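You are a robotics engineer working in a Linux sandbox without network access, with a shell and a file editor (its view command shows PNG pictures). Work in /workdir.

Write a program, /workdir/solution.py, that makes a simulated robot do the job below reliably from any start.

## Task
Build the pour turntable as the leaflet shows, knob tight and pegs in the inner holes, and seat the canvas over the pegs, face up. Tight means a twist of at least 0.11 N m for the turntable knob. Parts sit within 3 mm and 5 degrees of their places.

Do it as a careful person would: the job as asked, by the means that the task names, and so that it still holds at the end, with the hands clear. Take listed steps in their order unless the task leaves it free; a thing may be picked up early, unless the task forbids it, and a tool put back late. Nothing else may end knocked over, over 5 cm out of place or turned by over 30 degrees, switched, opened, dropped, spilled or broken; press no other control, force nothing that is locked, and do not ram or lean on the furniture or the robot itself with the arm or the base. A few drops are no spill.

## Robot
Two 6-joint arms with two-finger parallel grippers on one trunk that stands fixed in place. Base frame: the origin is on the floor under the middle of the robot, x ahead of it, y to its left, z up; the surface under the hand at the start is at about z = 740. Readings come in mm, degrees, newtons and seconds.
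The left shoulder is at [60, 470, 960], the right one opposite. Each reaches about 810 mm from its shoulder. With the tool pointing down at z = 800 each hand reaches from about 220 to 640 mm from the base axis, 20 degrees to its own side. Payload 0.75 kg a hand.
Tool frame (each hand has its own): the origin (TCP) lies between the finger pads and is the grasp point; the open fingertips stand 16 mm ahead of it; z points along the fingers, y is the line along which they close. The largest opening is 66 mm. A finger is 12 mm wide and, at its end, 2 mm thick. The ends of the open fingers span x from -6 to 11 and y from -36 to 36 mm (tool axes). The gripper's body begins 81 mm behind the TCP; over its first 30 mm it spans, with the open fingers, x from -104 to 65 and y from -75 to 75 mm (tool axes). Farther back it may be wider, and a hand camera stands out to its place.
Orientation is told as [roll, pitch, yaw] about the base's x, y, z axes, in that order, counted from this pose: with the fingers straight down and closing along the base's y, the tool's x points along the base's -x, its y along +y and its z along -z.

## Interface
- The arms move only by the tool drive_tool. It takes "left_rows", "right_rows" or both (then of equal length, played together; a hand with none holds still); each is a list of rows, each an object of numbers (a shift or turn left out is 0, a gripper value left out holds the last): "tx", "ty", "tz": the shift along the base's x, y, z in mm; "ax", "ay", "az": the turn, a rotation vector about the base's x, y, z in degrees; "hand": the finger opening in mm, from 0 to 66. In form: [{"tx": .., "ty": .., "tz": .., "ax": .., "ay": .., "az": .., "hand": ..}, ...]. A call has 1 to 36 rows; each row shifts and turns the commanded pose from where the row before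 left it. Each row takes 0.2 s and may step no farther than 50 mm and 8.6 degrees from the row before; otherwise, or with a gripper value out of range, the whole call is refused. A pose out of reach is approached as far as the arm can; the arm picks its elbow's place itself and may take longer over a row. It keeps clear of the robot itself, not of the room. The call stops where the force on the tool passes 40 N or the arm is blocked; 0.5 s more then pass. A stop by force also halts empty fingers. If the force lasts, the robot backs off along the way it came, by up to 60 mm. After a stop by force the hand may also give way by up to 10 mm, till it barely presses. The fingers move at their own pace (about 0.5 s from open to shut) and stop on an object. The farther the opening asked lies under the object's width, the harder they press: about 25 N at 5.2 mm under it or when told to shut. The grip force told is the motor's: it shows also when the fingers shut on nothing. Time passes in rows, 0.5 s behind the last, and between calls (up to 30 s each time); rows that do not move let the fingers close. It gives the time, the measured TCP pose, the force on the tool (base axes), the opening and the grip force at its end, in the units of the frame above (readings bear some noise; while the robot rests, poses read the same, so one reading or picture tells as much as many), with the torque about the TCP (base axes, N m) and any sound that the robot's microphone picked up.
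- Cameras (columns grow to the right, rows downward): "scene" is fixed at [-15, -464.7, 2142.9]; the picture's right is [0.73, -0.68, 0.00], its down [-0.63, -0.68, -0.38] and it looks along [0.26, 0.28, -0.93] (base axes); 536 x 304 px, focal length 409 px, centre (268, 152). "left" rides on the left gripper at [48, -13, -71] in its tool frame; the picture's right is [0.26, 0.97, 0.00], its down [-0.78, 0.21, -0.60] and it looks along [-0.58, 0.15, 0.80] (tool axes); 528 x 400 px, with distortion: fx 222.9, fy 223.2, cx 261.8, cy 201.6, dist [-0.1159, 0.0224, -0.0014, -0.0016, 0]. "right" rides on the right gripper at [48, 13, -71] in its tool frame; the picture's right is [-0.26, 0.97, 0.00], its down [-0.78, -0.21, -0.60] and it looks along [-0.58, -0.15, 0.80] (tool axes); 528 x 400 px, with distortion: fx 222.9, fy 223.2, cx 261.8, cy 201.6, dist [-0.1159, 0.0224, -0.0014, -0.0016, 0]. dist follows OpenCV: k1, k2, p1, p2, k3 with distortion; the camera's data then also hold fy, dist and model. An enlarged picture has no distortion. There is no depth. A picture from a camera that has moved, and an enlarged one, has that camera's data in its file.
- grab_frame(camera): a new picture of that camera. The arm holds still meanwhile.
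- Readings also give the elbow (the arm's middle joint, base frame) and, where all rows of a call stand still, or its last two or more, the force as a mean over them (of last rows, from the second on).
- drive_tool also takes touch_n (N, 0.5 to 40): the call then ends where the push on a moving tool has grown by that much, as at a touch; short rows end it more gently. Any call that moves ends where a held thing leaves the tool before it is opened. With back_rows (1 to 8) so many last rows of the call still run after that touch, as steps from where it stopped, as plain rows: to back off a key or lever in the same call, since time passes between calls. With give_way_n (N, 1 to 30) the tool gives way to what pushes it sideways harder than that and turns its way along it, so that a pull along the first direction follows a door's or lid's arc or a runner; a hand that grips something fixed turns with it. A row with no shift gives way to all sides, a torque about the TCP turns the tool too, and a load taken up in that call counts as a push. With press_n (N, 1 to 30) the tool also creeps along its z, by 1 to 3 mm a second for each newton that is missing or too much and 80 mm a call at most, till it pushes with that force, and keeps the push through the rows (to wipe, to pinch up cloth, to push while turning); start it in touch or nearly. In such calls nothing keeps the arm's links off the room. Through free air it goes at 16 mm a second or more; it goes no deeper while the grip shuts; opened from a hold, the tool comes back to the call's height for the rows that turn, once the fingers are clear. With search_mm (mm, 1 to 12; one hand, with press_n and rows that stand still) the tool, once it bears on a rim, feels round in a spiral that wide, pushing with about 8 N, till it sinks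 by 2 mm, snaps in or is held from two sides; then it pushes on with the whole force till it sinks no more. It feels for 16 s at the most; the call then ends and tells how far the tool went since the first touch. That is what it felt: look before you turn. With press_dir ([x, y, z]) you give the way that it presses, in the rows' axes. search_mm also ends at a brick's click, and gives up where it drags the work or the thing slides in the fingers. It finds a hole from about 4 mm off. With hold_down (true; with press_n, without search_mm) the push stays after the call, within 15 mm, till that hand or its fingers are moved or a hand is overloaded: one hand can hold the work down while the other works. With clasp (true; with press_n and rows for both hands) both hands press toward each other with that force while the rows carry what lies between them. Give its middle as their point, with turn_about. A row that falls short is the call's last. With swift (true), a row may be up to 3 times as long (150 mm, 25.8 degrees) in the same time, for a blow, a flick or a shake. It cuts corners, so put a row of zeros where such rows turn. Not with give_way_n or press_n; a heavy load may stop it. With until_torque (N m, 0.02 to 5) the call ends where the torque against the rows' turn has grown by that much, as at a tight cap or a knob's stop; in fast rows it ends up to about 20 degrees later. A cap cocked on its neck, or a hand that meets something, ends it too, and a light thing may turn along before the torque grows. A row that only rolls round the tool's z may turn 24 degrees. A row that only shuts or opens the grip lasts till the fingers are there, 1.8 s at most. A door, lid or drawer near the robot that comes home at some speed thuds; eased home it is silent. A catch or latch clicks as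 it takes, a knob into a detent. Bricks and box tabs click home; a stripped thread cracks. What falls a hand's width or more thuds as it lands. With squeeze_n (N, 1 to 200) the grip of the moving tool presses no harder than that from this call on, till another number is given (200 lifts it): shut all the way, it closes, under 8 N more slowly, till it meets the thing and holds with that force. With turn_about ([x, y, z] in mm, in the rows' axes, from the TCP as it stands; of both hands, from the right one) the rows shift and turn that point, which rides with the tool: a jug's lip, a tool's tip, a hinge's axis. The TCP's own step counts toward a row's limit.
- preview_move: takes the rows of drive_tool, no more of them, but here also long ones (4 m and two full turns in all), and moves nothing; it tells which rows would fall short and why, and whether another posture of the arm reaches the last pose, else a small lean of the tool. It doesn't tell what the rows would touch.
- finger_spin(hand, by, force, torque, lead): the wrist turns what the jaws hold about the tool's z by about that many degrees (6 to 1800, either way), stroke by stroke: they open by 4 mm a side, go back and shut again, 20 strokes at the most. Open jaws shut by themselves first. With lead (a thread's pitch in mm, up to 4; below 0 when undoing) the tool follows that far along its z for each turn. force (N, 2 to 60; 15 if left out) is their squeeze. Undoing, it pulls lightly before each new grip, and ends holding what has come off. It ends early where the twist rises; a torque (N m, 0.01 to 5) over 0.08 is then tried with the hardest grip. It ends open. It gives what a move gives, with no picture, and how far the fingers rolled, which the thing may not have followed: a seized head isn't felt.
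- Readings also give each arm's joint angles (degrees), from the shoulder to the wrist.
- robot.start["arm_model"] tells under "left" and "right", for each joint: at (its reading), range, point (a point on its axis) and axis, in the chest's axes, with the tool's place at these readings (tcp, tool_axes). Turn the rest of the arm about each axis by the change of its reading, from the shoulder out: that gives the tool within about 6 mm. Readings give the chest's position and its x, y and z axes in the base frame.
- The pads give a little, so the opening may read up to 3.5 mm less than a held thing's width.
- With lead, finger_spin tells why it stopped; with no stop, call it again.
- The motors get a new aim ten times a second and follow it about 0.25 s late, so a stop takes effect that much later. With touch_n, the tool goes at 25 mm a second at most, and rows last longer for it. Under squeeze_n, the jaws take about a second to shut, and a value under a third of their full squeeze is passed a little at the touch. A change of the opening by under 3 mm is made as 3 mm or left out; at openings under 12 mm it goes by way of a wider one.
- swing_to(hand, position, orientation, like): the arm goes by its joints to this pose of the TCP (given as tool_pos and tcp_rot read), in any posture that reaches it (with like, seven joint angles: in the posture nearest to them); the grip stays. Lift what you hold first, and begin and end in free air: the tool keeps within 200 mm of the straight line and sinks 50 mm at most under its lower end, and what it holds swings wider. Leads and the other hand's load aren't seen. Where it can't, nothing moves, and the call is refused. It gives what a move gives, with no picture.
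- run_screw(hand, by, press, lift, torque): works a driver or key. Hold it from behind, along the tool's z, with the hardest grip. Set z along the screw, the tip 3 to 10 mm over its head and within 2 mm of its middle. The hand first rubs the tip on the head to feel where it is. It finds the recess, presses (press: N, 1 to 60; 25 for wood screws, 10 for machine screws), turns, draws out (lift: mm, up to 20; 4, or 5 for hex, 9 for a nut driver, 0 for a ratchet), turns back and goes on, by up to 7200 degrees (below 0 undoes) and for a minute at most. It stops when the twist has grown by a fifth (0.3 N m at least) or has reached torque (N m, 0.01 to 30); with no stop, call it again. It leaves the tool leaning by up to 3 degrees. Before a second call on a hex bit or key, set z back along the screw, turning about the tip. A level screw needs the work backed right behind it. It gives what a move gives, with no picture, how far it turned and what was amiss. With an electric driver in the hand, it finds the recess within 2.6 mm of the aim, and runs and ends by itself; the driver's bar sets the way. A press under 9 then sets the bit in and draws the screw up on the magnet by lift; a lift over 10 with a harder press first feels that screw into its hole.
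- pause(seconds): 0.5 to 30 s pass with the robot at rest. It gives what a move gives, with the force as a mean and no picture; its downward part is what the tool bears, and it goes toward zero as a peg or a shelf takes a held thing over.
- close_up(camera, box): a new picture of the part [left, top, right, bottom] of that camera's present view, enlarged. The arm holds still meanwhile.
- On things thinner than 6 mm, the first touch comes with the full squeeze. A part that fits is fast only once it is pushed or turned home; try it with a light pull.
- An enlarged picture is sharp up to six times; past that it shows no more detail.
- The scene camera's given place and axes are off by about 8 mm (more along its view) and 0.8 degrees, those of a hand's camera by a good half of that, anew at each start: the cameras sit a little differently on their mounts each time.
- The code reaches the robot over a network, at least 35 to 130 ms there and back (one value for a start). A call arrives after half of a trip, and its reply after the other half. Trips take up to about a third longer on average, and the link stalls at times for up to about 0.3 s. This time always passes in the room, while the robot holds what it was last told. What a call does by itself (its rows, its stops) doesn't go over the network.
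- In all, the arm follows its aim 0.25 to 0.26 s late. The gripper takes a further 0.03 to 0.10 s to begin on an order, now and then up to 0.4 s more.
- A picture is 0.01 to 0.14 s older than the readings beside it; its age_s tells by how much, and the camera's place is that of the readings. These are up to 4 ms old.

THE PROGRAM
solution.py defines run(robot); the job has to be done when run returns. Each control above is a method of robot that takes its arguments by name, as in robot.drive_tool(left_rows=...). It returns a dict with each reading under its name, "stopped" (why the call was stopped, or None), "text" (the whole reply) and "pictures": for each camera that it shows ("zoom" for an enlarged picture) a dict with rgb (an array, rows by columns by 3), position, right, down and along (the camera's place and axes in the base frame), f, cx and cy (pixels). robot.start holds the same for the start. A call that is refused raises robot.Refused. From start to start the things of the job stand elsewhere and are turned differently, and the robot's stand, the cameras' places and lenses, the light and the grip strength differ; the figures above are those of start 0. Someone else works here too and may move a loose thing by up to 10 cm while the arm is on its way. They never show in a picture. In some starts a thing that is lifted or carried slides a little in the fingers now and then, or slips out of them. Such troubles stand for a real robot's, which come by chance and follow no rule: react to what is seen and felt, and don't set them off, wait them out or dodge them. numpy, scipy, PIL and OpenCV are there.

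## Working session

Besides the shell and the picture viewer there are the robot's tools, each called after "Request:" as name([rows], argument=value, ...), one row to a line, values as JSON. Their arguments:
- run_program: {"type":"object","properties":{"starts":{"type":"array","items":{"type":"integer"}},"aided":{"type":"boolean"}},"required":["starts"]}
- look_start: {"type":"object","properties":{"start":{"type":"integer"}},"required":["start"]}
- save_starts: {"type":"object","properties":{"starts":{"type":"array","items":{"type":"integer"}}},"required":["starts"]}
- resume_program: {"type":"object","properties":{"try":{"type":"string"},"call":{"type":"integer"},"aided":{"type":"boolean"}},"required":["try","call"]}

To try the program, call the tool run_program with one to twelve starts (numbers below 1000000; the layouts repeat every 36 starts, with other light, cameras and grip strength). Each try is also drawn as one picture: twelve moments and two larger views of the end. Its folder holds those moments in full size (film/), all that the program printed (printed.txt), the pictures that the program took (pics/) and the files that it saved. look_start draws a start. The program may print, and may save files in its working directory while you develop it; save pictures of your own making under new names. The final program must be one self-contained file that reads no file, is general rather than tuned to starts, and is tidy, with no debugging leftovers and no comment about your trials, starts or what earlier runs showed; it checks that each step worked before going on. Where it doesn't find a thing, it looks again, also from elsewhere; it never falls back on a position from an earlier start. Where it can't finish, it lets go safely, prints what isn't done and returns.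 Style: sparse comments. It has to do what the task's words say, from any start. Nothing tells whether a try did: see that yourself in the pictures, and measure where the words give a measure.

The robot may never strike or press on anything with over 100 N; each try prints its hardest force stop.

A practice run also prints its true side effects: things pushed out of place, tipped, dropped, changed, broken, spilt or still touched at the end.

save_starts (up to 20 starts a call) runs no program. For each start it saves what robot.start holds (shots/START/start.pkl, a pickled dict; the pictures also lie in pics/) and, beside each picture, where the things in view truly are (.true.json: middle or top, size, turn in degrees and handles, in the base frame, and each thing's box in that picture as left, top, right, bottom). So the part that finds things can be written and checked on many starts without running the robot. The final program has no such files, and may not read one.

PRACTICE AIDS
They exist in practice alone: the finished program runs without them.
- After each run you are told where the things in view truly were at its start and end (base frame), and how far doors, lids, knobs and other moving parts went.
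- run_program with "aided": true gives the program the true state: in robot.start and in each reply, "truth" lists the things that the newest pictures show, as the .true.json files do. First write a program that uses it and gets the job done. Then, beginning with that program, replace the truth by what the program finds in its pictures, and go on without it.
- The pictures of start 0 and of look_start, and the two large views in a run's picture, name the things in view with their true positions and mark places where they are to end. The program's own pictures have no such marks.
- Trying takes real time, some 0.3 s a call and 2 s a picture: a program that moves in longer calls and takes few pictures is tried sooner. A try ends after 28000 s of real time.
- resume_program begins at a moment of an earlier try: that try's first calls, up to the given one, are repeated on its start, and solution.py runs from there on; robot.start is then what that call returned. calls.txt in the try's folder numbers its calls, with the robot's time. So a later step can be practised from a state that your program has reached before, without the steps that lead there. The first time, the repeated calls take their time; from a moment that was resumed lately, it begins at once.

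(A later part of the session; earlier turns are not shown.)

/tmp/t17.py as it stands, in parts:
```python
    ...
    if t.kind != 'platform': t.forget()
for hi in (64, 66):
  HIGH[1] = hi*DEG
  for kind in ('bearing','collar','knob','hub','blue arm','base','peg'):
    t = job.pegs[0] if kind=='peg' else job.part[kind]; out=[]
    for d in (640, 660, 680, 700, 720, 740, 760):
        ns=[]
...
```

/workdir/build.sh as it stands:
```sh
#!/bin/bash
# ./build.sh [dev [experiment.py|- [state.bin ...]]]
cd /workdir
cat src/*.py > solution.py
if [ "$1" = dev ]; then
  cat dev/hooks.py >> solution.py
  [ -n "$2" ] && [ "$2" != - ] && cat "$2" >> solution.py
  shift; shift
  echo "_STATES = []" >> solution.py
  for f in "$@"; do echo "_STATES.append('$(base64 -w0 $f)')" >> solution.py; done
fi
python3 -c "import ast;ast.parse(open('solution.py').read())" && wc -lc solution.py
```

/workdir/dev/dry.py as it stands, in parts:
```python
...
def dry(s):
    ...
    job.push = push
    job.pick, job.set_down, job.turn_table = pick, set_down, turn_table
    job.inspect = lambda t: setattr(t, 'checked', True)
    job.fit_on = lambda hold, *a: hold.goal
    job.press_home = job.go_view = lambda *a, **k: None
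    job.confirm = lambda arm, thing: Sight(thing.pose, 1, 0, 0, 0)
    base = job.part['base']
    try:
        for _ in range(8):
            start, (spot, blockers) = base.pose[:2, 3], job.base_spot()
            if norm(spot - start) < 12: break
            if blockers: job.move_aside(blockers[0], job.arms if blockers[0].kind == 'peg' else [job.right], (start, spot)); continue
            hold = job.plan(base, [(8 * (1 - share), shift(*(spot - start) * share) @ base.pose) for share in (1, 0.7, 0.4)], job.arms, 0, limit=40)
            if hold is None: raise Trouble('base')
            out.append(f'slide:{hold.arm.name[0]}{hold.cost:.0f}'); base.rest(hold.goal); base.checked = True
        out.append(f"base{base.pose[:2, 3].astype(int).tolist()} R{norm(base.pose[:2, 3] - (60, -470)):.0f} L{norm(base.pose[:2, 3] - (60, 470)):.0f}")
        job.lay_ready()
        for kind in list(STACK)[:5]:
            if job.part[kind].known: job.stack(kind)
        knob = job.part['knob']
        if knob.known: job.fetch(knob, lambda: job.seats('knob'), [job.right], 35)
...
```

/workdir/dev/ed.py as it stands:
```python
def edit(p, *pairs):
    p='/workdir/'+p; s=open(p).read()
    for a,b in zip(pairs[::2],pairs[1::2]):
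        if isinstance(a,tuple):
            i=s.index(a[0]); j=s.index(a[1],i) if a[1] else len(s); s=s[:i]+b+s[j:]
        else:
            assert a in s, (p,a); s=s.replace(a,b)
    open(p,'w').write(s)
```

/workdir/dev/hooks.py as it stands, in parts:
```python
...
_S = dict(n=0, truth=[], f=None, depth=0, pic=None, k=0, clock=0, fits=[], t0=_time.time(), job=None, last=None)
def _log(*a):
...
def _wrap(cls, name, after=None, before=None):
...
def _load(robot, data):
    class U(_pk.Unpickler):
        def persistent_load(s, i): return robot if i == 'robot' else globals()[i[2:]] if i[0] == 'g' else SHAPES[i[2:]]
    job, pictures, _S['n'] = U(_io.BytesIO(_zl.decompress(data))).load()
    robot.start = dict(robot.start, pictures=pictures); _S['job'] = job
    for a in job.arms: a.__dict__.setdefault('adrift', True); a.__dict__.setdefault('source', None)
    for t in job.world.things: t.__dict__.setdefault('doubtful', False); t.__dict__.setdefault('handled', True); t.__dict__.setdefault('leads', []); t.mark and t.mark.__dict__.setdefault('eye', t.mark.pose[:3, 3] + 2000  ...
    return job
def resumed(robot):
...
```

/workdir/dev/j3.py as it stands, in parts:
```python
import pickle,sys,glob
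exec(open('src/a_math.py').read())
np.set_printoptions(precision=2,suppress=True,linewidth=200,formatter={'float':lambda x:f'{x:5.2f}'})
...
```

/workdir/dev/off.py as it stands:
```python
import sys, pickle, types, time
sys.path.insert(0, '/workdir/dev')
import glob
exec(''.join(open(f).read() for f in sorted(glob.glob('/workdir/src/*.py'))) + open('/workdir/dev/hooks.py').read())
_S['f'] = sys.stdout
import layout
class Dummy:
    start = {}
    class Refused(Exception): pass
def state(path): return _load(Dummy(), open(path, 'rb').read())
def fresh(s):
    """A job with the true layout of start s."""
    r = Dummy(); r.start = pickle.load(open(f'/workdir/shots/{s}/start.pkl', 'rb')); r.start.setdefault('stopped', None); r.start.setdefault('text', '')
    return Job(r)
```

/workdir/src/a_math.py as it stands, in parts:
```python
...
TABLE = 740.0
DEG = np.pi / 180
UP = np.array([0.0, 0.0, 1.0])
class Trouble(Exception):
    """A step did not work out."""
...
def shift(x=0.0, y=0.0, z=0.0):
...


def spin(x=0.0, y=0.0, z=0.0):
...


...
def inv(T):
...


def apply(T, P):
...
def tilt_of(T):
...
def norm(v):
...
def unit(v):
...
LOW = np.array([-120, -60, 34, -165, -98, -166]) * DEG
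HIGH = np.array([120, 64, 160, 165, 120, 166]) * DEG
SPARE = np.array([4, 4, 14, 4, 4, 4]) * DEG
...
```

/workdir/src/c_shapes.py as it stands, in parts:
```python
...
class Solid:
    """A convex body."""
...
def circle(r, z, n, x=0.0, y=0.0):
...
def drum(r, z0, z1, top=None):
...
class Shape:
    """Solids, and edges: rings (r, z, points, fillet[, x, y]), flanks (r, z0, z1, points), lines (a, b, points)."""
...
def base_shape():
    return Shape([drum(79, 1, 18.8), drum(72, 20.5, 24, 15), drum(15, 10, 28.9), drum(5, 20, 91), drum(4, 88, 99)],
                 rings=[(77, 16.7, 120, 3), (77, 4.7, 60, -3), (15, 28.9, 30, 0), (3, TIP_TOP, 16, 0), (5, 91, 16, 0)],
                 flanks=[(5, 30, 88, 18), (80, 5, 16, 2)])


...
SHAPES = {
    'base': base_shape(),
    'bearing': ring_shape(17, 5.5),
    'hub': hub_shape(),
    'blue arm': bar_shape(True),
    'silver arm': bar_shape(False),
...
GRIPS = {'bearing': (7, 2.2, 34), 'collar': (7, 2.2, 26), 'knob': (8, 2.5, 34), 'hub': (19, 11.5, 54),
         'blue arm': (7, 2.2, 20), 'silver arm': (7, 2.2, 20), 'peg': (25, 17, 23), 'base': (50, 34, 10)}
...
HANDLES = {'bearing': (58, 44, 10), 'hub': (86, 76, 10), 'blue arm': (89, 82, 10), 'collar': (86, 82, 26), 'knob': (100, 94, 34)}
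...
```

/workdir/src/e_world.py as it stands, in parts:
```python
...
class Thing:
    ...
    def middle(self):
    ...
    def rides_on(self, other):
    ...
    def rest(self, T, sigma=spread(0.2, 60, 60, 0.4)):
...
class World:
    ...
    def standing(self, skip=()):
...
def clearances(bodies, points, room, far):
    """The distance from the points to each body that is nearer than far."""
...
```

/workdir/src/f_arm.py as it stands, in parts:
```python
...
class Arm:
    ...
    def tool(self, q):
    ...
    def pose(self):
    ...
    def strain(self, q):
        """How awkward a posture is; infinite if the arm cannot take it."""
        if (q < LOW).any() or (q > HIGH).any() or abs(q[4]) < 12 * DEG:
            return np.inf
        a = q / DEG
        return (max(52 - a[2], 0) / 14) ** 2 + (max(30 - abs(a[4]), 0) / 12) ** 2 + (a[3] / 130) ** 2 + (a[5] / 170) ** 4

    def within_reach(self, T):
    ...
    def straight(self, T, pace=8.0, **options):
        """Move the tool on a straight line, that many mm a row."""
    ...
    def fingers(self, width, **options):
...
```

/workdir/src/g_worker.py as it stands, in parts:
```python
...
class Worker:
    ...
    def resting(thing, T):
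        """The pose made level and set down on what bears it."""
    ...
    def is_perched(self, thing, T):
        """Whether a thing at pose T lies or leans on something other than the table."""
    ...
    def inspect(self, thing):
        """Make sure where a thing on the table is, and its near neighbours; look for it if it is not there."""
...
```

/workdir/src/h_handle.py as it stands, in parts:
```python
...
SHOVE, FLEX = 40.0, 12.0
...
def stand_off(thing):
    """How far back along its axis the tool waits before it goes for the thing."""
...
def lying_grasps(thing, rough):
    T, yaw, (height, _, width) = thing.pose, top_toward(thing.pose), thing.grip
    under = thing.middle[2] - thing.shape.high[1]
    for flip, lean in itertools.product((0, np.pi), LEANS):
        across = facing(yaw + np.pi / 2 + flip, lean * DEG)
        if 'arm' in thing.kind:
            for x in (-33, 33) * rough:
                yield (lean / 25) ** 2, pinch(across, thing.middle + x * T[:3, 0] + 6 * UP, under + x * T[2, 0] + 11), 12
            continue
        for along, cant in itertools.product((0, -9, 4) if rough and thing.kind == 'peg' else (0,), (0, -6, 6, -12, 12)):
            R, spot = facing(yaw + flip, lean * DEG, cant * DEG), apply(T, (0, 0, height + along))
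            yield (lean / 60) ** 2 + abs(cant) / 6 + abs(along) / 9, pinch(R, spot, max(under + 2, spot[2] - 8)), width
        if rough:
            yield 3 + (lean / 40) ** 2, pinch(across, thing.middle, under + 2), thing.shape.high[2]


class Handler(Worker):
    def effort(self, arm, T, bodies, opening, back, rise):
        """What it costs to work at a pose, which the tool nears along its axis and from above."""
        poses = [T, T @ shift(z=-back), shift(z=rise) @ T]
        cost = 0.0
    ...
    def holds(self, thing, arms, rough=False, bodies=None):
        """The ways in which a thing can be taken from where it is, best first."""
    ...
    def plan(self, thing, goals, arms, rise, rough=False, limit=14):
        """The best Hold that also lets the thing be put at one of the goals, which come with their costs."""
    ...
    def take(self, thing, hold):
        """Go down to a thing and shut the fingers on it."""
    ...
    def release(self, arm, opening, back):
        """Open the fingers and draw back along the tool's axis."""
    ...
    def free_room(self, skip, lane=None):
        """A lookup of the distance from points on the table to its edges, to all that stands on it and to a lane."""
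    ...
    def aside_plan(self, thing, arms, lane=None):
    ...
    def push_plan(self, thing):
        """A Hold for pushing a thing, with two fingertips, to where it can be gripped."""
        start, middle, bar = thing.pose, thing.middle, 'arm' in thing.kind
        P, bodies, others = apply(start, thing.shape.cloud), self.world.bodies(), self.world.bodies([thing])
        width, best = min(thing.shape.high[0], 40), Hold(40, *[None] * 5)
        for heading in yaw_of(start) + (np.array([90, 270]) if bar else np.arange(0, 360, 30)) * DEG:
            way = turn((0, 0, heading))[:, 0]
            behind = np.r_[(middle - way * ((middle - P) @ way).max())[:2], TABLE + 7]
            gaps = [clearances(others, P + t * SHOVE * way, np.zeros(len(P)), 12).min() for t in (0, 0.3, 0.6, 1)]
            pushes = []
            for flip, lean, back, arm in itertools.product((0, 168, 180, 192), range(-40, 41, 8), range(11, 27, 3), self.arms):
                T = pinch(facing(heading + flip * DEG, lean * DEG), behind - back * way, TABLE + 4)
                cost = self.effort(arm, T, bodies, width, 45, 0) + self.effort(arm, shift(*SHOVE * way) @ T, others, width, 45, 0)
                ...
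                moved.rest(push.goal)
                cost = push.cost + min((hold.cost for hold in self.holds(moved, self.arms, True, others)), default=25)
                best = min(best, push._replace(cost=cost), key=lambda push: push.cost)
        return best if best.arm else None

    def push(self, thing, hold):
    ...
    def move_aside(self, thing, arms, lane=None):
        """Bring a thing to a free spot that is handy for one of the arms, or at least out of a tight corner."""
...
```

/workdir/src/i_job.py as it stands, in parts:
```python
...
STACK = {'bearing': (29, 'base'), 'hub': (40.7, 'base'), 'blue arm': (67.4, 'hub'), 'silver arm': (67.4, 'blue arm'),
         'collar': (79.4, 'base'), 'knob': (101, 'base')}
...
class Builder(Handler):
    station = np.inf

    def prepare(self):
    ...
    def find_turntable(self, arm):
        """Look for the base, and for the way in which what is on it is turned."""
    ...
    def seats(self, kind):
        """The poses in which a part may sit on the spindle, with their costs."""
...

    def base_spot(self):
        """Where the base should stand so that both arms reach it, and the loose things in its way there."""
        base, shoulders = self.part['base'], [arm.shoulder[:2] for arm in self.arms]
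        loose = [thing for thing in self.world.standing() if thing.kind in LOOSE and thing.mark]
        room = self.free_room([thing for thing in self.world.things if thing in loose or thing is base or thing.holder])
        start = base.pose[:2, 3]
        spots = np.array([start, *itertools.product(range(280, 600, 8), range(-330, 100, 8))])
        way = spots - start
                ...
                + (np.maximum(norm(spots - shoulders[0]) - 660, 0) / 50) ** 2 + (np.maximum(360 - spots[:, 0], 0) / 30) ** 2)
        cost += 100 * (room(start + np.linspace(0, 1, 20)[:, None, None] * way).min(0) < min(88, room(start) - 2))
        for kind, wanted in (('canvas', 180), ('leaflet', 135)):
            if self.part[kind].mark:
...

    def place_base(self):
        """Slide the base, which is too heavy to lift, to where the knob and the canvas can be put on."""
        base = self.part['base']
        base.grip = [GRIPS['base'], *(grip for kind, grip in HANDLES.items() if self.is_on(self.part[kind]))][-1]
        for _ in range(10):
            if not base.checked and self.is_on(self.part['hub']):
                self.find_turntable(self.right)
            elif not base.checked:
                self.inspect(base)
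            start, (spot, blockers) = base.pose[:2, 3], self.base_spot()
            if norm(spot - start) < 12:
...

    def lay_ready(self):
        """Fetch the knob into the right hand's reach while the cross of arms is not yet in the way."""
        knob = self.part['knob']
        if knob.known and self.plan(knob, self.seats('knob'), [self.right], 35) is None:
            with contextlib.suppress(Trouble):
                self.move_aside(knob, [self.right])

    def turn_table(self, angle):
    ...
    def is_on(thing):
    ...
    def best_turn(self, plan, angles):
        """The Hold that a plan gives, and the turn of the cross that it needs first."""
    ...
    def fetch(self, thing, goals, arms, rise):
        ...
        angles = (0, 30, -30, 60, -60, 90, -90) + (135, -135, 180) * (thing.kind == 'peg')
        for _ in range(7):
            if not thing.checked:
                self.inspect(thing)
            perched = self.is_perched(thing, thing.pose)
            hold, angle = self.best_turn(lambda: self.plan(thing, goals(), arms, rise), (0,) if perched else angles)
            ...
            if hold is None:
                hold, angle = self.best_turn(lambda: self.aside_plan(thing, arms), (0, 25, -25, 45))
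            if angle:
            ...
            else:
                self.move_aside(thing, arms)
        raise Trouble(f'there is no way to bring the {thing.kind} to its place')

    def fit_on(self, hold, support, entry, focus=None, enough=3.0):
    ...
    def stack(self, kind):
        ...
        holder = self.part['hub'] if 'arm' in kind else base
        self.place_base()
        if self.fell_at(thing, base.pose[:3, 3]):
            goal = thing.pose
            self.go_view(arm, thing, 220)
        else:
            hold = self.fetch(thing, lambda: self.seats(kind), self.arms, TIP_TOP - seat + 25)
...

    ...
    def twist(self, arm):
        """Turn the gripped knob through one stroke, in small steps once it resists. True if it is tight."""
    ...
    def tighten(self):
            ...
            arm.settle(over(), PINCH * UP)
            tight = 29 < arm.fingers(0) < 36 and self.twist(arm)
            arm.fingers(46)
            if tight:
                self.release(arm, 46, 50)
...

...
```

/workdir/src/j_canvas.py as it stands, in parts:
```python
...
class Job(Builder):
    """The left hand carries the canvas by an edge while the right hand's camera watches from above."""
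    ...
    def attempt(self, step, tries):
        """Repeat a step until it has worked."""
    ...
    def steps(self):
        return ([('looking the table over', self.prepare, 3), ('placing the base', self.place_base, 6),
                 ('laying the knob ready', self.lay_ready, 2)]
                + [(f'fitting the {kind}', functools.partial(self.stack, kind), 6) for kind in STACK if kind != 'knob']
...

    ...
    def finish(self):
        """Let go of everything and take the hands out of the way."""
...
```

```bash
cd /workdir && sed -i 's/^for hi in (64, 66):/for hi, lo, ls in ((67, 34, LEANS), (67, 28, LEANS), (67, 28, LEANS + (-55, -65))):/; s/  HIGH\[1\] = hi\*DEG/  HIGH[1] = hi*DEG; LOW[2] = lo*DEG; LEANS = ls/; s/for d in (640, 660, 680, 700, 720, 740, 760)/for d in (700, 710, 720, 730, 740, 750)/; s/(.bearing.,.collar.,.knob.,.hub.,.blue arm.,.base.,.peg.)/("bearing", "hub", "base", "peg")/' /tmp/t17.py && python3 /tmp/t17.py
```

```text
67 bearing 700:10/2,10/2,10/2 710:5/2,7/2,5/2 720:2/5,2/4,2/5 730:0,0,0 740:0,0,0 750:0,0,0
67 hub 700:12/2,14/2,12/2 710:11/2,9/2,11/2 720:5/3,4/4,5/3 730:0,0,0 740:0,0,0 750:0,0,0
67 base 700:24/2,26/2,24/2 710:17/2,21/2,17/2 720:10/3,9/3,10/3 730:6/4,4/11,6/4 740:2/12,0,2/12 750:0,0,0
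67 peg 700:21/2,22/2,21/2 710:17/2,13/2,17/2 720:9/2,9/2,9/2 730:2/4,4/11,2/4 740:0,0,0 750:0,0,0
67 bearing 700:10/2,10/2,10/2 710:5/2,7/2,5/2 720:2/5,2/4,2/5 730:0,0,0 740:0,0,0 750:0,0,0
67 hub 700:12/2,14/2,12/2 710:11/2,9/2,11/2 720:5/3,4/4,5/3 730:0,0,0 740:0,0,0 750:0,0,0
67 base 700:25/2,26/2,25/2 710:17/2,21/2,17/2 720:10/3,9/3,10/3 730:6/4,4/11,6/4 740:2/12,0,2/12 750:0,0,0
67 peg 700:21/2,22/2,21/2 710:17/2,13/2,17/2 720:9/2,9/2,9/2 730:2/4,4/11,2/4 740:0,0,0 750:0,0,0
67 bearing 700:10/2,10/2,10/2 710:5/2,7/2,5/2 720:2/5,2/4,2/5 730:0,0,0 740:0,0,0 750:0,0,0
67 hub 700:16/2,22/2,16/2 710:15/2,13/2,15/2 720:7/3,8/4,7/3 730:0,0,0 740:0,0,0 750:0,0,0
67 base 700:39/2,42/2,39/2 710:29/2,37/2,29/2 720:22/3,17/3,22/3 730:12/4,12/10,12/4 740:2/12,0,2/12 750:0,0,0
67 peg 700:25/2,30/2,25/2 710:21/2,17/2,21/2 720:11/2,13/2,11/2 730:2/4,8/10,2/4 740:0,0,0 750:0,0,0
```

```bash
cd /workdir && cat > /tmp/e.py <<'EOF'
exec(open('/workdir/dev/ed.py').read())
edit('src/a_math.py', "HIGH = np.array([120, 64, 160,", "HIGH = np.array([120, 67, 160,")
edit('src/f_arm.py',
"""        return (max(52 - a[2], 0) / 14) ** 2 + (max(30 - abs(a[4]), 0) / 12) ** 2 + (a[3] / 130) ** 2 + (a[5] / 170) ** 4
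""",
"""        near_ends = np.maximum([(a[1] - 63) / 1.5, (52 - a[2]) / 14, (30 - abs(a[4])) / 12], 0)
        return near_ends @ near_ends + (a[3] / 130) ** 2 + (a[5] / 170) ** 4
""")
edit('src/h_handle.py',
"""                cost = push.cost + min((hold.cost for hold in self.holds(moved, self.arms, True, others)), default=25)
""",
"""                too_far = max(min(norm(moved.middle - arm.shoulder) for arm in self.arms) - 670, 0) / 3
                cost = push.cost + min((hold.cost for hold in self.holds(moved, self.arms, True, others)), default=25 + too_far)
""")
edit('src/i_job.py',
"""    station = np.inf
""",
"""    station, tight = np.inf, False
""",
"""        room = self.free_room([thing for thing in self.world.things if thing in loose or thing is base or thing.holder])
        start = base.pose[:2, 3]
""",
"""        start = base.pose[:2, 3]
""",
"""        cost += 100 * (room(start + np.linspace(0, 1, 20)[:, None, None] * way).min(0) < min(88, room(start) - 2))
""",
"""        cost += 100 * ~self.can_slide(way, loose)
""",
"""    def base_spot(self):
""",
"""    def turntable(self):
        base = self.part['base']
        return [thing for thing in self.world.things if thing is base or thing.rides_on(base)]

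    def can_slide(self, ways, gone=()):
        \"\"\"Along which of the ways the base has room, once some things are gone.\"\"\"
        start, room = self.part['base'].pose[:2, 3], self.free_room([*self.turntable(), *gone])
        return room(start + np.linspace(0, 1, 20)[:, None, None] * ways).min(0) >= min(88, room(start) - 2)

    def base_spot(self):
""",
"""    def place_base(self):
        \"\"\"Slide the base, which is too heavy to lift, to where the knob and the canvas can be put on.\"\"\"
        base = self.part['base']
        base.grip = [GRIPS['base'], *(grip for kind, grip in HANDLES.items() if self.is_on(self.part[kind]))][-1]
        for _ in range(10):
            if not base.checked and self.is_on(self.part['hub']):
                self.find_turntable(self.right)
            elif not base.checked:
                self.inspect(base)
            start,""",
"""    def check_base(self):
        base = self.part['base']
        if not base.checked and self.is_on(self.part['hub']):
            self.find_turntable(self.right)
        elif not base.checked:
            self.inspect(base)

    def slide_base(self, way):
        \"\"\"Slide the base, which is too heavy to lift, along a way or a good part of it. False if there is no hold.\"\"\"
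        base = self.part['base']
        base.grip = [GRIPS['base'], *(grip for kind, grip in HANDLES.items() if self.is_on(self.part[kind]))][-1]
        goals = [(8 * (1 - share), shift(*way * share) @ base.pose) for share in (1, 0.7, 0.4)]
        hold = self.plan(base, goals, self.arms, 0, limit=40)
        if hold is None:
            return False
        self.take(base, hold)
        self.tight = False  # if it is dragged by the knob, that may turn
        arm, way = hold.arm, hold.goal[:2, 3] - base.pose[:2, 3]
        for leg in (way + FLEX * unit(way), -FLEX * unit(way)):
            arm.straight(shift(*leg) @ arm.tool(arm.want), 6)
        base.rest(self.resting(base, base.pose))
        self.release(arm, hold.opening, stand_off(base))
        return True

    def place_base(self):
        \"\"\"Bring the base to where the knob and the canvas can be put on.\"\"\"
        base = self.part['base']
        for _ in range(10):
            self.check_base()
            start,""",
"""                continue
            goals = [(8 * (1 - share), shift(*(spot - start) * share) @ base.pose) for share in (1, 0.7, 0.4)]
            hold = self.plan(base, goals, self.arms, 0, limit=40)
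            if hold is None:
                return
            self.take(base, hold)
            arm, way = hold.arm, hold.goal[:2, 3] - base.pose[:2, 3]
            for leg in (way + FLEX * unit(way), -FLEX * unit(way)):
                arm.straight(shift(*leg) @ arm.tool(arm.want), 6)
            base.rest(self.resting(base, base.pose))
            self.release(arm, hold.opening, stand_off(base))
        self.station""",
"""            elif not self.slide_base(spot - start):
                self.station = start
                return
        self.station""",
"""    def lay_ready(self):
        \"\"\"Fetch the knob into the right hand's reach while the cross of arms is not yet in the way.\"\"\"
        knob = self.part['knob']
        if knob.known and self.plan(knob, self.seats('knob'), [self.right], 35) is None:
            with contextlib.suppress(Trouble):
                self.move_aside(knob, [self.right])
""",
"""    def grip_cost(self, thing, skip, extra):
        \"\"\"What the best hold of a thing would cost without some things, and with extra shapes at their poses.\"\"\"
        bodies = self.world.bodies([thing, *skip]) + [(inv(T), T[:3, 3], shape) for shape, T in extra]
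        return min((hold.cost for hold in self.holds(thing, self.arms, True, bodies)), default=np.inf)

    def make_room(self, thing):
        \"\"\"Slide the base away from a thing that cannot be reached beside it. False if that would not help.\"\"\"
        table, start = self.turntable(), self.part['base'].pose[:2, 3]
        if self.is_perched(thing, thing.pose) or self.grip_cost(thing, table, []) > 20:
            return False
        ways = np.vstack([circle(length, 0, 12)[0][:, :2] for length in (45, 85, 130)])
        reach = np.min([norm(start + ways - arm.shoulder[:2]) for arm in self.arms], axis=0)
        ways = ways[self.can_slide(ways) & (reach < 640)]
        costs = [norm(way) / 30 + self.grip_cost(thing, table, [(part.shape, shift(*way) @ part.pose) for part in table])
                 for way in ways]
        if min(costs, default=np.inf) > 25 or not self.slide_base(ways[np.argmin(costs)]):
            return False
        self.check_base()
        return True

    def lay_ready(self):
        \"\"\"Fetch the knob into the right hand's reach, and other things out from where the cross of arms will be.\"\"\"
        knob, collar, parts = self.part['knob'], self.part['collar'], [self.part[kind] for kind in STACK]
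        with contextlib.suppress(Trouble):
            if knob.known and self.plan(knob, self.seats('knob'), [self.right], 35) is None:
                self.move_aside(knob, [self.right])
        for thing in [collar, knob] + self.pegs:
            centre = shift(*self.part['base'].pose[:2, 3], TABLE)
            if thing.known and norm(thing.middle - centre[:3, 3]) < 190:
                crosses = [[(SHAPES[kind], centre @ shift(z=STACK[kind][0]) @ spin(z=(yaw + 90 * (kind == 'blue arm')) * DEG))
                            for kind in ('hub', 'blue arm', 'silver arm', 'knob')] for yaw in (0, 30, 60)]
                if np.median([self.grip_cost(thing, parts, cross) for cross in crosses]) > 10:
                    with contextlib.suppress(Trouble):
                        self.move_aside(thing, self.arms if thing.kind == 'peg' else [self.right])
""",
"""        for _ in range(7):
            if not thing.checked:
                self.inspect(thing)
            perched""",
"""        for _ in range(8):
            if not thing.checked:
                self.inspect(thing)
            lane = (self.part['base'].pose[:2, 3], self.station)
            perched""",
"""self.best_turn(lambda: self.aside_plan(thing, arms), (0, 25, -25, 45))""",
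"""self.best_turn(lambda: self.aside_plan(thing, arms, lane), (0, 25, -25, 45))""",
"""            else:
                self.move_aside(thing, arms)
        raise Trouble(f'there is no way""",
"""            elif hold or not self.make_room(thing):
                self.move_aside(thing, arms, lane)
                self.place_base()
        raise Trouble(f'there is no way""",
"""            tight = 29 < arm.fingers(0) < 36 and self.twist(arm)
            arm.fingers(46)
            if tight:""",
"""            self.tight = 29 < arm.fingers(0) < 36 and self.twist(arm)
            arm.fingers(46)
            if self.tight:""")
edit('src/j_canvas.py',
"""            self.place_base()
            self.inspect(canvas)
""",
"""            self.place_base()
            if not self.tight:
                self.tighten()
            self.inspect(canvas)
""",
"'laying the knob ready'", "'laying things ready'")
EOF
python3 /tmp/e.py && ./build.sh dev && cat > /tmp/t18.py <<'EOF'
exec(open('/workdir/dev/off.py').read())
import os
Job.move_aside = lambda s, t, arms, lane=None: print('   MOVE', t.kind, t.middle[:2].round(), 'plan', bool(s.aside_plan(t, arms, lane)))
_g = Job.grip_cost
costs = []
def g(s, *a): r = _g(s, *a); costs.append(round(r)if r < 99 else 99); return r
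Job.grip_cost = g
_S['f'] = open('/dev/null', 'w')
for d in sorted(glob.glob('/workdir/runs/050_*') + glob.glob('/workdir/runs/045_*')):
    n = [l.split()[0] for l in open(d + '/log.txt') if 'attempt lay_ready' in l]
    if not n: continue
    job = state(f'{d}/state_{int(n[0]):04d}.bin'); print(os.path.basename(d)); t0 = time.time(); costs.clear()
    job.lay_ready(); print('   ', costs, f'{time.time() - t0:.0f}s', flush=True)
EOF
python3 /tmp/t18.py
```

```text
  2572 132970 solution.py
045_start37
    [1, 0, 3] 5s
045_start38
   MOVE knob [ 702. -273.] plan True
    [0, 0, 0, 1, 0, 99] 6s
045_start42
   MOVE knob [ 635. -135.] plan True
    [1, 3, 14, 0, 0, 0] 5s
045_start44
    [0, 0, 0, 0, 0, 0, 99, 0, 0] 8s
045_start45
    [0, 0, 0] 4s
045_start50
   MOVE knob [547.  54.] plan True
   MOVE collar [218. -84.] plan True
    [5, 99, 99] 5s
045_start52
    [0, 99, 0, 0, 0, 0] 5s
045_start53
    [] 0s
045_start56
    [5, 99, 0, 6, 99, 5, 6, 0, 99] 8s
045_start58
    [1, 99, 0] 3s
045_start72
    [99, 0, 0] 2s
045_start87
    [0, 0, 0] 2s
050_start111
    [] 0s
050_start112
   MOVE knob [255. -16.] plan True
    [99, 11, 12] 6s
050_start113
   MOVE knob [ 668. -384.] plan True
    [0, 4, 0] 4s
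050_start115
    [0, 0, 0] 4s
050_start118
   MOVE peg [346. -62.] plan False
    [99, 99, 99] 0s
050_start119
    [0, 0, 0] 3s
050_start120
    [99, 0, 5, 0, 0, 0] 6s
050_start121
    [0, 0, 0, 0, 0, 0] 8s
050_start126
   MOVE peg [453. -13.] plan False
    [99, 99, 99] 0s
050_start129
    [6, 99, 0] 3s
050_start42
   MOVE knob [ 635. -135.] plan True
    [0, 0, 0] 4s
050_start44
    [0, 0, 0, 99, 0, 0] 5s
```

```bash
cd /workdir && cat > /tmp/t19.py <<'EOF'
exec(open('/workdir/dev/off.py').read())
for s in (118, 126):
    d = f'/workdir/runs/050_start{s}'
    n = [l.split()[0] for l in open(d + '/log.txt') if 'attempt lay_ready' in l]
    job = state(f'{d}/state_{int(n[0]):04d}.bin')
    base = job.part['base']
    peg = min(job.pegs, key=lambda p: norm(p.middle - base.middle))
    print(base.pose[:3,3], peg.pose[:3,3], tilt_of(peg.pose))
    P = apply(peg.pose, peg.shape.cloud)
    for t in job.world.standing([peg]):
        g = [clearances([(inv(t.pose), t.pose[:3,3], t.shape)], P + r*UP, np.zeros(len(P)), 12).min() for r in (0,15,30,45,60)]
        if min(g) < 12: print(t.kind, t.pose[:3,3], np.round(g,1))
EOF
python3 /tmp/t19.py; awk '$1>=560 && $1<=625' runs/050_start118/log.txt | grep -v creep | cut -c1-150
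```

```text
[445.5 -93.  740. ] [346.3 -62.3 740. ] 0.0
base [445.5 -93.  740. ] [10.1  4.6 11.1 12.  12. ]
[ 413.5 -110.6  739.9] [453.4 -12.7 740. ] 0.0
base [ 413.5 -110.6  739.9] [10.   5.4 11.5 12.  12. ]
 591   see l peg share 0.94 n 31 d 100 off 0.2 err [-0.2  1.4 -0. ] tilt 1.3/1 moved [-0.2  0.7  0.1  0.2 -0.   0. ]
 594   see l peg share 0.90 n 91 d 134 off 3.2 err [-0.6  1.7  1.6] tilt 2.2/2
 595   see l blue arm share 0.86 n 68 d 171 off 1.0 err [-0.4  1.7 -0.1] yaw -0.8 tilt 0.5/0
 595  set_peg 
 595   inspect peg
 598    see l peg share 0.87 n 99 d 173 off 3.7 err [-0.3  1.8  0.7] tilt 0.3/0
 598    learn peg [313.9 164.6 740.1] err [-0.1  1.6  0.1] tilt 0.1/0
 598   plan peg right cost 7.2 lean 34 open 41 q [ 70.  61.  50. -11.  36.  17.] -> [ 515. -156.  809.] q [  23.   50.   59.   33.   77. -104.]
 598   plan peg right cost 6.8 lean 34 open 41 q [ 70.  61.  50. -11.  36.  17.] -> [ 427. -185.  809.] q [ 27.  22. 112.  49.  35. -90.]
 598   plan peg left cost 5.4 lean 26 open 41 q [ -61.   25.  121.   47.   30. -105.] -> [ 358. -124.  809.] q [-63.  55.  45.  -2.  54.  -3.]
 598   plan peg right cost 6.8 lean 34 open 41 q [ 70.  61.  50. -11.  36.  17.] -> [ 475. -183.  809.] q [  22.   37.   84.   37.   63. -105.]
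 598   plan peg left cost 3.7 lean 26 open 41 q [ -61.   25.  121.   47.   30. -105.] -> [355. -76. 809.] q [-67.  53.  51.  21.  64. -65.]
 598   plan peg left cost 5.8 lean 26 open 41 q [ -61.   25.  121.   47.   30. -105.] -> [508. -25. 809.] q [-46.  57.  43.  -5.  55.   5.]
 598   plan peg left cost 2.7 lean 9 open 41 q [-53.  26. 114.  10.  35. -64.] -> [377. -33. 809.] q [-58.  51.  50.   0.  71. -18.]
 598   turn_table -90.0
 619    see r blue arm share 0.88 n 169 d 238 off 0.2 err [0.1 1.5 0.3] yaw 0.4 tilt 0.5/0
 619   plan peg left cost 2.8 lean 9 open 41 q [-53.  26. 114.  10.  35. -64.] -> [376. -34. 809.] q [-58.  52.  49.   0.  71. -19.]
 622   see l peg share 0.93 n 93 d 162 off 1.0 err [-0.7  1.1  0.6] tilt 0.2/0
 622   learn peg [313.5 164.1 740.1] err [-0.4  1.1  0.1] tilt 0.0/0
```

```bash
cd /workdir && cat > /tmp/e.py <<'EOF'
exec(open('/workdir/dev/ed.py').read())
edit('src/c_shapes.py',
"""    return Shape([drum(79, 1, 18.8), drum(72, 20.5, 24, 15), drum(15, 10, 28.9),""",
"""    dome = Solid(np.vstack([circle(r, z, 40)[0] for r, z in ((72, 10), (72, 20.5), (15, 24))]))
    return Shape([drum(79, 1, 18.8), dome, drum(15, 10, 28.9),""")
EOF
python3 /tmp/e.py && python3 /tmp/t19.py && python3 /tmp/t18.py | paste -sd' ' | sed 's/ 0[45][05]_start/\n/g' | tr -s ' '
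```

```text
[445.5 -93.  740. ] [346.3 -62.3 740. ] 0.0
[ 413.5 -110.6  739.9] [453.4 -12.7 740. ] 0.0
045_start37 [1, 0, 3] 5s
38 MOVE knob [ 702. -273.] plan True [0, 0, 0, 1, 0, 99] 6s
42 MOVE knob [ 635. -135.] plan True [1, 3, 14, 0, 0, 0] 5s
44 [0, 0, 0, 0, 0, 0, 99, 0, 0] 8s
45 [0, 0, 0] 4s
50 MOVE knob [547. 54.] plan True MOVE collar [218. -84.] plan True [3, 99, 99] 6s
52 [0, 99, 0, 0, 0, 0] 5s
53 [] 0s
56 [0, 99, 0, 2, 99, 1, 1, 0, 99] 7s
58 [1, 99, 0] 3s
72 [99, 0, 0] 2s
87 [0, 0, 0] 2s
111 [] 0s
112 [99, 7, 8] 4s
113 MOVE knob [ 668. -384.] plan True [0, 0, 0] 4s
115 [0, 0, 0] 4s
118 [5, 0, 99] 3s
119 [0, 0, 0] 3s
120 [99, 0, 1, 0, 0, 0] 6s
121 [0, 0, 0, 0, 0, 0] 8s
126 MOVE peg [453. -13.] plan True [99, 1, 99] 3s
129 [2, 99, 0] 3s
42 MOVE knob [ 635. -135.] plan True [0, 0, 0] 4s
44 [0, 0, 0, 99, 0, 0] 6s
```

```bash
cd /workdir && cat dev/x1.py dev/x10.py; cat > dev/x13.py <<'EOF'
def experiment(robot):
    job = resumed(robot); job.tight = job.is_on(job.part['knob'])
    if job.tight:
        peg = next(p for p in job.pegs if not job.is_on(p))
        job.inspect(peg); _log('make_room', job.make_room(peg))
        job.attempt(job.set_pegs, 6); job.attempt(job.seat_canvas, 3)
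    else:
        job.attempt(functools.partial(job.stack, 'hub'), 3)
    job.finish()
EOF
cat >> dev/hooks.py <<'EOF'
_wrap(Job, 'make_room', lambda s, r, t: f"-> {r}", lambda s, t: t.kind)
_wrap(Job, 'slide_base', None, lambda s, way: way)
EOF
sed -i "s/    for a in job.arms: a.__dict__.setdefault('adrift', True)/    job.__dict__.setdefault('tight', True)\n&/" dev/hooks.py
./build.sh dev dev/x13.py runs/050_start120/state_0138.bin runs/050_start126/state_0725.bin
```

```text
def experiment(robot):
    job = resumed(robot)
    job.attempt(job.set_pegs, 12); job.attempt(job.seat_canvas, 6); job.finish()
def experiment(robot):
    job = resumed(robot)
    steps = job.steps()
    first = next((k for k, kind in enumerate(STACK) if not job.is_on(job.part[kind])), 6) + 3
    for name, step, tries in steps[first:first + 1]:
        job.attempt(step, tries)
        _log('TRUTH', tr('base', 'hub', 'silver arm'))
    job.finish()
  2587 256724 solution.py
```

Request:
resume_program(try="runs/050_start120", call=138, aided=true)

```text
start 120: the program ran to its end; ended at 294 s after 70 calls; force stops 0; side effects: none; picture: runs/051_start120/film.png
truly, at the start (base frame, mm): turntable base middle [560.0, -238.0, 790.0], turned -96.0 degrees; thrust bearing middle [719.0, -352.0, 746.0], turned 72.0 degrees; turntable hub middle [608.0, -29.0, 756.0], turned 97.0 degrees; blue turntable arm middle [409.0, -416.0, 746.0], turned -88.0 degrees; silver turntable arm middle [602.0, -595.0, 746.0], turned -1.0 degrees; brass collar middle [461.0, -407.0, 746.0], turned 15.0 degrees; canvas peg middle [371.0, 425.0, 762.0], turned 70.0 degrees; canvas peg middle [418.0, 195.0, 762.0], turned 147.0 degrees; canvas peg middle [392.0, 28.0, 762.0],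 turned 3.0 degrees; canvas peg middle [420.0, -27.0, 762.0], turned -93.0 degrees; class canvas middle [565.0, 210.0, 793.0], turned -90.0 degrees; turntable knob middle [482.0, -507.0, 747.0], turned 73.0 degrees
truly, at the end (base frame, mm): turntable base middle [406.0, -135.0, 790.0], turned -121.0 degrees; turntable hub middle [407.0, -135.0, 797.0], turned -176.0 degrees; blue turntable arm middle [409.0, -416.0, 746.0], turned -88.0 degrees; silver turntable arm middle [602.0, -595.0, 746.0], turned -1.0 degrees; brass collar middle [461.0, -407.0, 746.0], turned 15.0 degrees; canvas peg middle [371.0, 425.0, 762.0], turned 70.0 degrees; canvas peg middle [418.0, 195.0, 762.0], turned 147.0 degrees; canvas peg middle [392.0, 28.0, 762.0], turned 3.0 degrees; canvas peg middle [420.0, -27.0, 762.0], turned -93.0 degrees; class canvas middle [565.0, 210.0, 793.0], turned -90.0 degrees; turntable knob middle [482.0, -507.0, 747.0], turned 73.0 degrees
```

Request:
resume_program(try="runs/050_start126", call=725, aided=true)

```text
start 126: the program ran to its end; ended at 1204 s after 177 calls; force stops 0; side effects: none; picture: runs/052_start126/film.png
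truly, at the start (base frame, mm): turntable base middle [590.0, -156.0, 790.0], turned 72.0 degrees; thrust bearing middle [710.0, -467.0, 746.0], turned -107.0 degrees; turntable hub middle [663.0, -590.0, 756.0], turned -50.0 degrees; blue turntable arm middle [619.0, -317.0, 746.0], turned 179.0 degrees; silver turntable arm middle [534.0, -387.0, 746.0], turned 3.0 degrees; brass collar middle [463.0, -544.0, 746.0], turned -133.0 degrees; canvas peg middle [406.0, 355.0, 762.0], turned -167.0 degrees; canvas peg middle [385.0, 185.0, 767.0], turned -90.0 degrees; canvas peg middle [434.0, 97.0, 762.0], turned 93.0 degrees; canvas peg middle [451.0, -12.0, 762.0], turned 86.0 degrees; class canvas middle [565.0, 160.0, 793.0], turned -90.0 degrees; turntable knob middle [528.0, -470.0, 747.0], turned -100.0 degrees
truly, at the end (base frame, mm): turntable base middle [406.0, -125.0, 790.0], turned 20.0 degrees; turntable hub middle [405.0, -125.0, 797.0], turned 50.0 degrees; blue turntable arm middle [405.0, -125.0, 813.0], turned -40.0 degrees; silver turntable arm middle [405.0, -125.0, 813.0], turned 50.0 degrees; canvas peg middle [335.0, -66.0, 830.0], turned 95.0 degrees; canvas peg middle [345.0, -195.0, 830.0], turned -61.0 degrees; canvas peg middle [465.0, -54.0, 830.0], turned 46.0 degrees; canvas peg middle [476.0, -184.0, 830.0], turned 63.0 degrees; class canvas middle [406.0, -126.0, 852.0], turned -85.0 degrees
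```

```bash
cd /workdir; grep -v "creep" runs/051_start120/log.txt | cut -c1-170; echo; grep -vE "creep|seated" runs/052_start126/log.txt | cut -c1-170 | head -60
```

```text
 138 resumed 3.6698577321871806
 138 attempt ('hub',) t=0 real=0
 138  inspect hub
 141   see r hub share 0.89 n 218 d 209 off 2.5 err [ 6.2  8.6 -1.1] yaw 0.8 tilt 0.1/0
 141   learn hub [614.  -21.4 739.8] err [6.  7.6 0.3] yaw 0.8 tilt 0.0/0
 141  plan hub right cost 4.7 lean 42 open 66 q [ 37.  65.  47.   9.  30. -13.] -> [ 415. -129.  781.] q [  28.   46.   77.   40.   78. -120.]
 143  see r hub share 0.85 n 218 d 164 off 1.8 err [ 6.2  8.  -1.5] yaw 0.6 tilt 0.0/0
 143  learn hub [614.1 -22.2 739.7] err [6.1 6.8 0.2] yaw 0.5 tilt 0.0/0
 155  take width 52.8
 158  see r hub share 0.82 n 171 d 111 off 2.0 err [ 7.2  7.9 -1.5] yaw 0.5 tilt 0.9/1 moved [ 0.1 -0.1 -0.4  1.3  1.1 -1. ]
 160  see r base share 0.87 n 74 d 212 off 0.8 err [ 9.9  6.1 -0.2] tilt 0.1/0
 162  see r hub share 0.82 n 167 d 111 off 0.5 err [ 9.6  6.3 -0.6] yaw 1.8 tilt 0.8/1 moved [ 0.   0.2 -0.4  0.3  0.3 -0.1]
 179  rub True (-0.2,0.5,-0.6|9) (-1.9,-0.1,-2.6|1)
 207  see r hub share 0.90 n 191 d 186 off 0.4 err [9.  5.7 0.4] yaw 0.5 tilt 0.0/0
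 208 END t=294 real=91 in calls 87

 725 resumed 3.4775868197598077
 725 inspect peg
 728  see r peg share 0.94 n 107 d 226 off 2.7 err [ 0.7 -2.6  0.3] tilt 0.2/0
 728  learn peg [451.8 -14.5 740. ] err [ 0.8 -2.5  0. ] tilt 0.0/0
 728 make_room peg
 728  slide_base [ -0. -45.]
 728   plan base right cost 1.3 lean 0 open 52 q [ 48.  38.  73.  -2.  68. -13.] -> [ 406. -143.  740.] q [ 45.  32.  84.  -2.  63. -16.]
 730   see r base share 0.93 n 81 d 225 off 2.3 err [-0.8 -2.3 -0.2] tilt 0.2/0
 730   learn base [ 406.1 -100.3  740. ] err [-0.9 -2.3 -0. ] tilt 0.0/0
 742   take width 32.9
 749  see r blue arm share 0.88 n 194 d 235 off 5.4 err [-1.3 -1.2  0.4] yaw -0.6 tilt 0.2/0
 749 make_room -> True
 749 make_room True
 749 attempt set_pegs t=1015 real=69
 749  base_spot [ 404.7 -126.2] -> [ 404.7 -126.2] []
 749  set_peg 
 749   plan peg right cost 7.0 lean 26 open 41 q [ 59.  59.  52. -30.  63.  84.] -> [ 473. -189.  809.] q [ 46.  35.  85. -32.  59.  97.]
 749   plan peg none
 749   plan peg right cost 8.7 lean 9 open 41 q [ 53.  64.  38. -11.  73.  69.] -> [ 432. -215.  809.] q [ 32.  28.  94.   8.  56. -87.]
 749   plan peg right cost 8.6 lean 9 open 41 q [ 53.  64.  38. -11.  73.  69.] -> [493. -98. 809.] q [43. 46. 61. -6. 64. 21.]
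 749   plan peg none
 751   see r peg share 0.89 n 107 d 167 off 1.2 err [ 0.5 -1.7 -0.9] tilt 0.4/0
 751   learn peg [451.1 -13.4 739.9] err [ 0.1 -1.4 -0.1] tilt 0.1/0
 763   take width 21.7
 766   see r peg share 0.92 n 63 d 109 off 0.6 err [-0.3 -1.8  0.4] tilt 0.6/1 moved [-0.1 -0.   0.   0.6 -0.1 -0.2]
 768   see r blue arm share 0.95 n 50 d 119 off 0.5 err [-1.2 -0.8  0.1] yaw -0.8 tilt 0.2/0
 770   see r peg share 0.87 n 63 d 110 off 0.2 err [-1.3 -1.4  0.7] tilt 0.5/0 moved [ 0.1  0.2 -0.   0.   0.  -0.2]
 803   see r peg share 0.92 n 40 d 109 off 0.9 err [-1.1 -2.4  1.3] tilt 1.7/2 moved [ 0.5  2.2  0.  -0.8  0.2  0.2]
 806   see r peg share 0.93 n 83 d 145 off 4.3 err [-1.1 -1.4  0.9] tilt 0.9/1
 807   see r blue arm no fit FAILED
 807 attempt seat_canvas t=1071 real=181
 811  see r knob share 0.79 n 139 d 135 off 3.0 err [ 1.6 -0.6  2.6] tilt 0.4/0
 830  STOPPED stopped in row 2 (right hand): the torque grew by the amount asked; the commanded pose is now the measured one
 834  twist True q6 -140 Tz 0.4 F [ 2.6  1.8 -1.3] [([406.0, -125.0, 839.0], 70.0, 0), ([406.0, -125.0, 790.0], 20.0, 0)]
 840  swing right
 841  see r blue arm share 0.83 n 158 d 235 off 2.5 err [ 0.4 -1.8 -0. ] yaw -0.3 tilt 0.9/0
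 841  inspect canvas
 845   see l canvas share 0.87 n 174 d 255 off 0.2 err [ 2.6 -3.5  0.2] yaw -0.6 tilt 0.2/0
 845   learn canvas [567.5 156.6 785. ] err [ 2.5 -3.4  0.5] yaw -0.6 tilt 0.1/0
 849  see l canvas share 0.96 n 167 d 256 off 3.4 err [ 5.7 -3.4 -0.8] yaw -0.3 tilt 0.5/0
 849  learn canvas [567.2 157.1 784.9] err [ 2.2 -2.9  0.4] yaw -0.5 tilt 0.2/0
 851  see l canvas share 0.97 n 156 d 209 off 1.5 err [ 3.4 -3.6 -0.2] yaw -0.4 tilt 0.4/0
 851  learn canvas [567.3 157.  784.8] err [ 2.3 -2.9  0.3] yaw -0.5 tilt 0.2/0
 871  see r blue arm share 0.94 n 161 d 292 off 0.8 err [-0.3 -2.1  0.1] yaw -0.6 tilt 0.5/0
 872  see r silver arm share 0.95 n 145 d 292 off 1.2 err [-0.6 -2.2 -0.2] yaw -1.2 tilt 0.1/0
 872  measure_seat [ 404.5 -127.3  843. ] 4.1 [([405.0, -125.0, 813.0], -40.0, 0), ([335.0, -66.0, 830.0], 95.0, 2), ([345.0, -195.0, 830.0], -61.0, 1), ([465.0, -54.0, 8
 875  see r canvas share 0.95 n 141 d 226 off 5.2 err [-0.7 -1.9 -0.9] yaw -0.4 tilt 0.6/0
 881  see r canvas share 0.97 n 142 d 235 off 0.3 err [-0.7 -2.1 -1.4] yaw -0.7 tilt 0.6/1
 888  see r canvas share 0.96 n 145 d 243 off 0.2 err [-0.5 -2.  -1.7] yaw -0.9 tilt 0.0/0
 896  see r canvas share 0.97 n 147 d 258 off 0.3 err [-0.4 -2.1 -1.4] yaw -0.9 tilt 0.3/1
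 900  see r canvas share 0.99 n 147 d 255 off 2.5 err [-0.6 -1.3 -0.1] yaw -0.8 tilt 0.1/0
 902 END t=1204 real=345 in calls 325
```

```bash
cd /workdir && ./build.sh dev
```

```text
  2576 133214 solution.py
```

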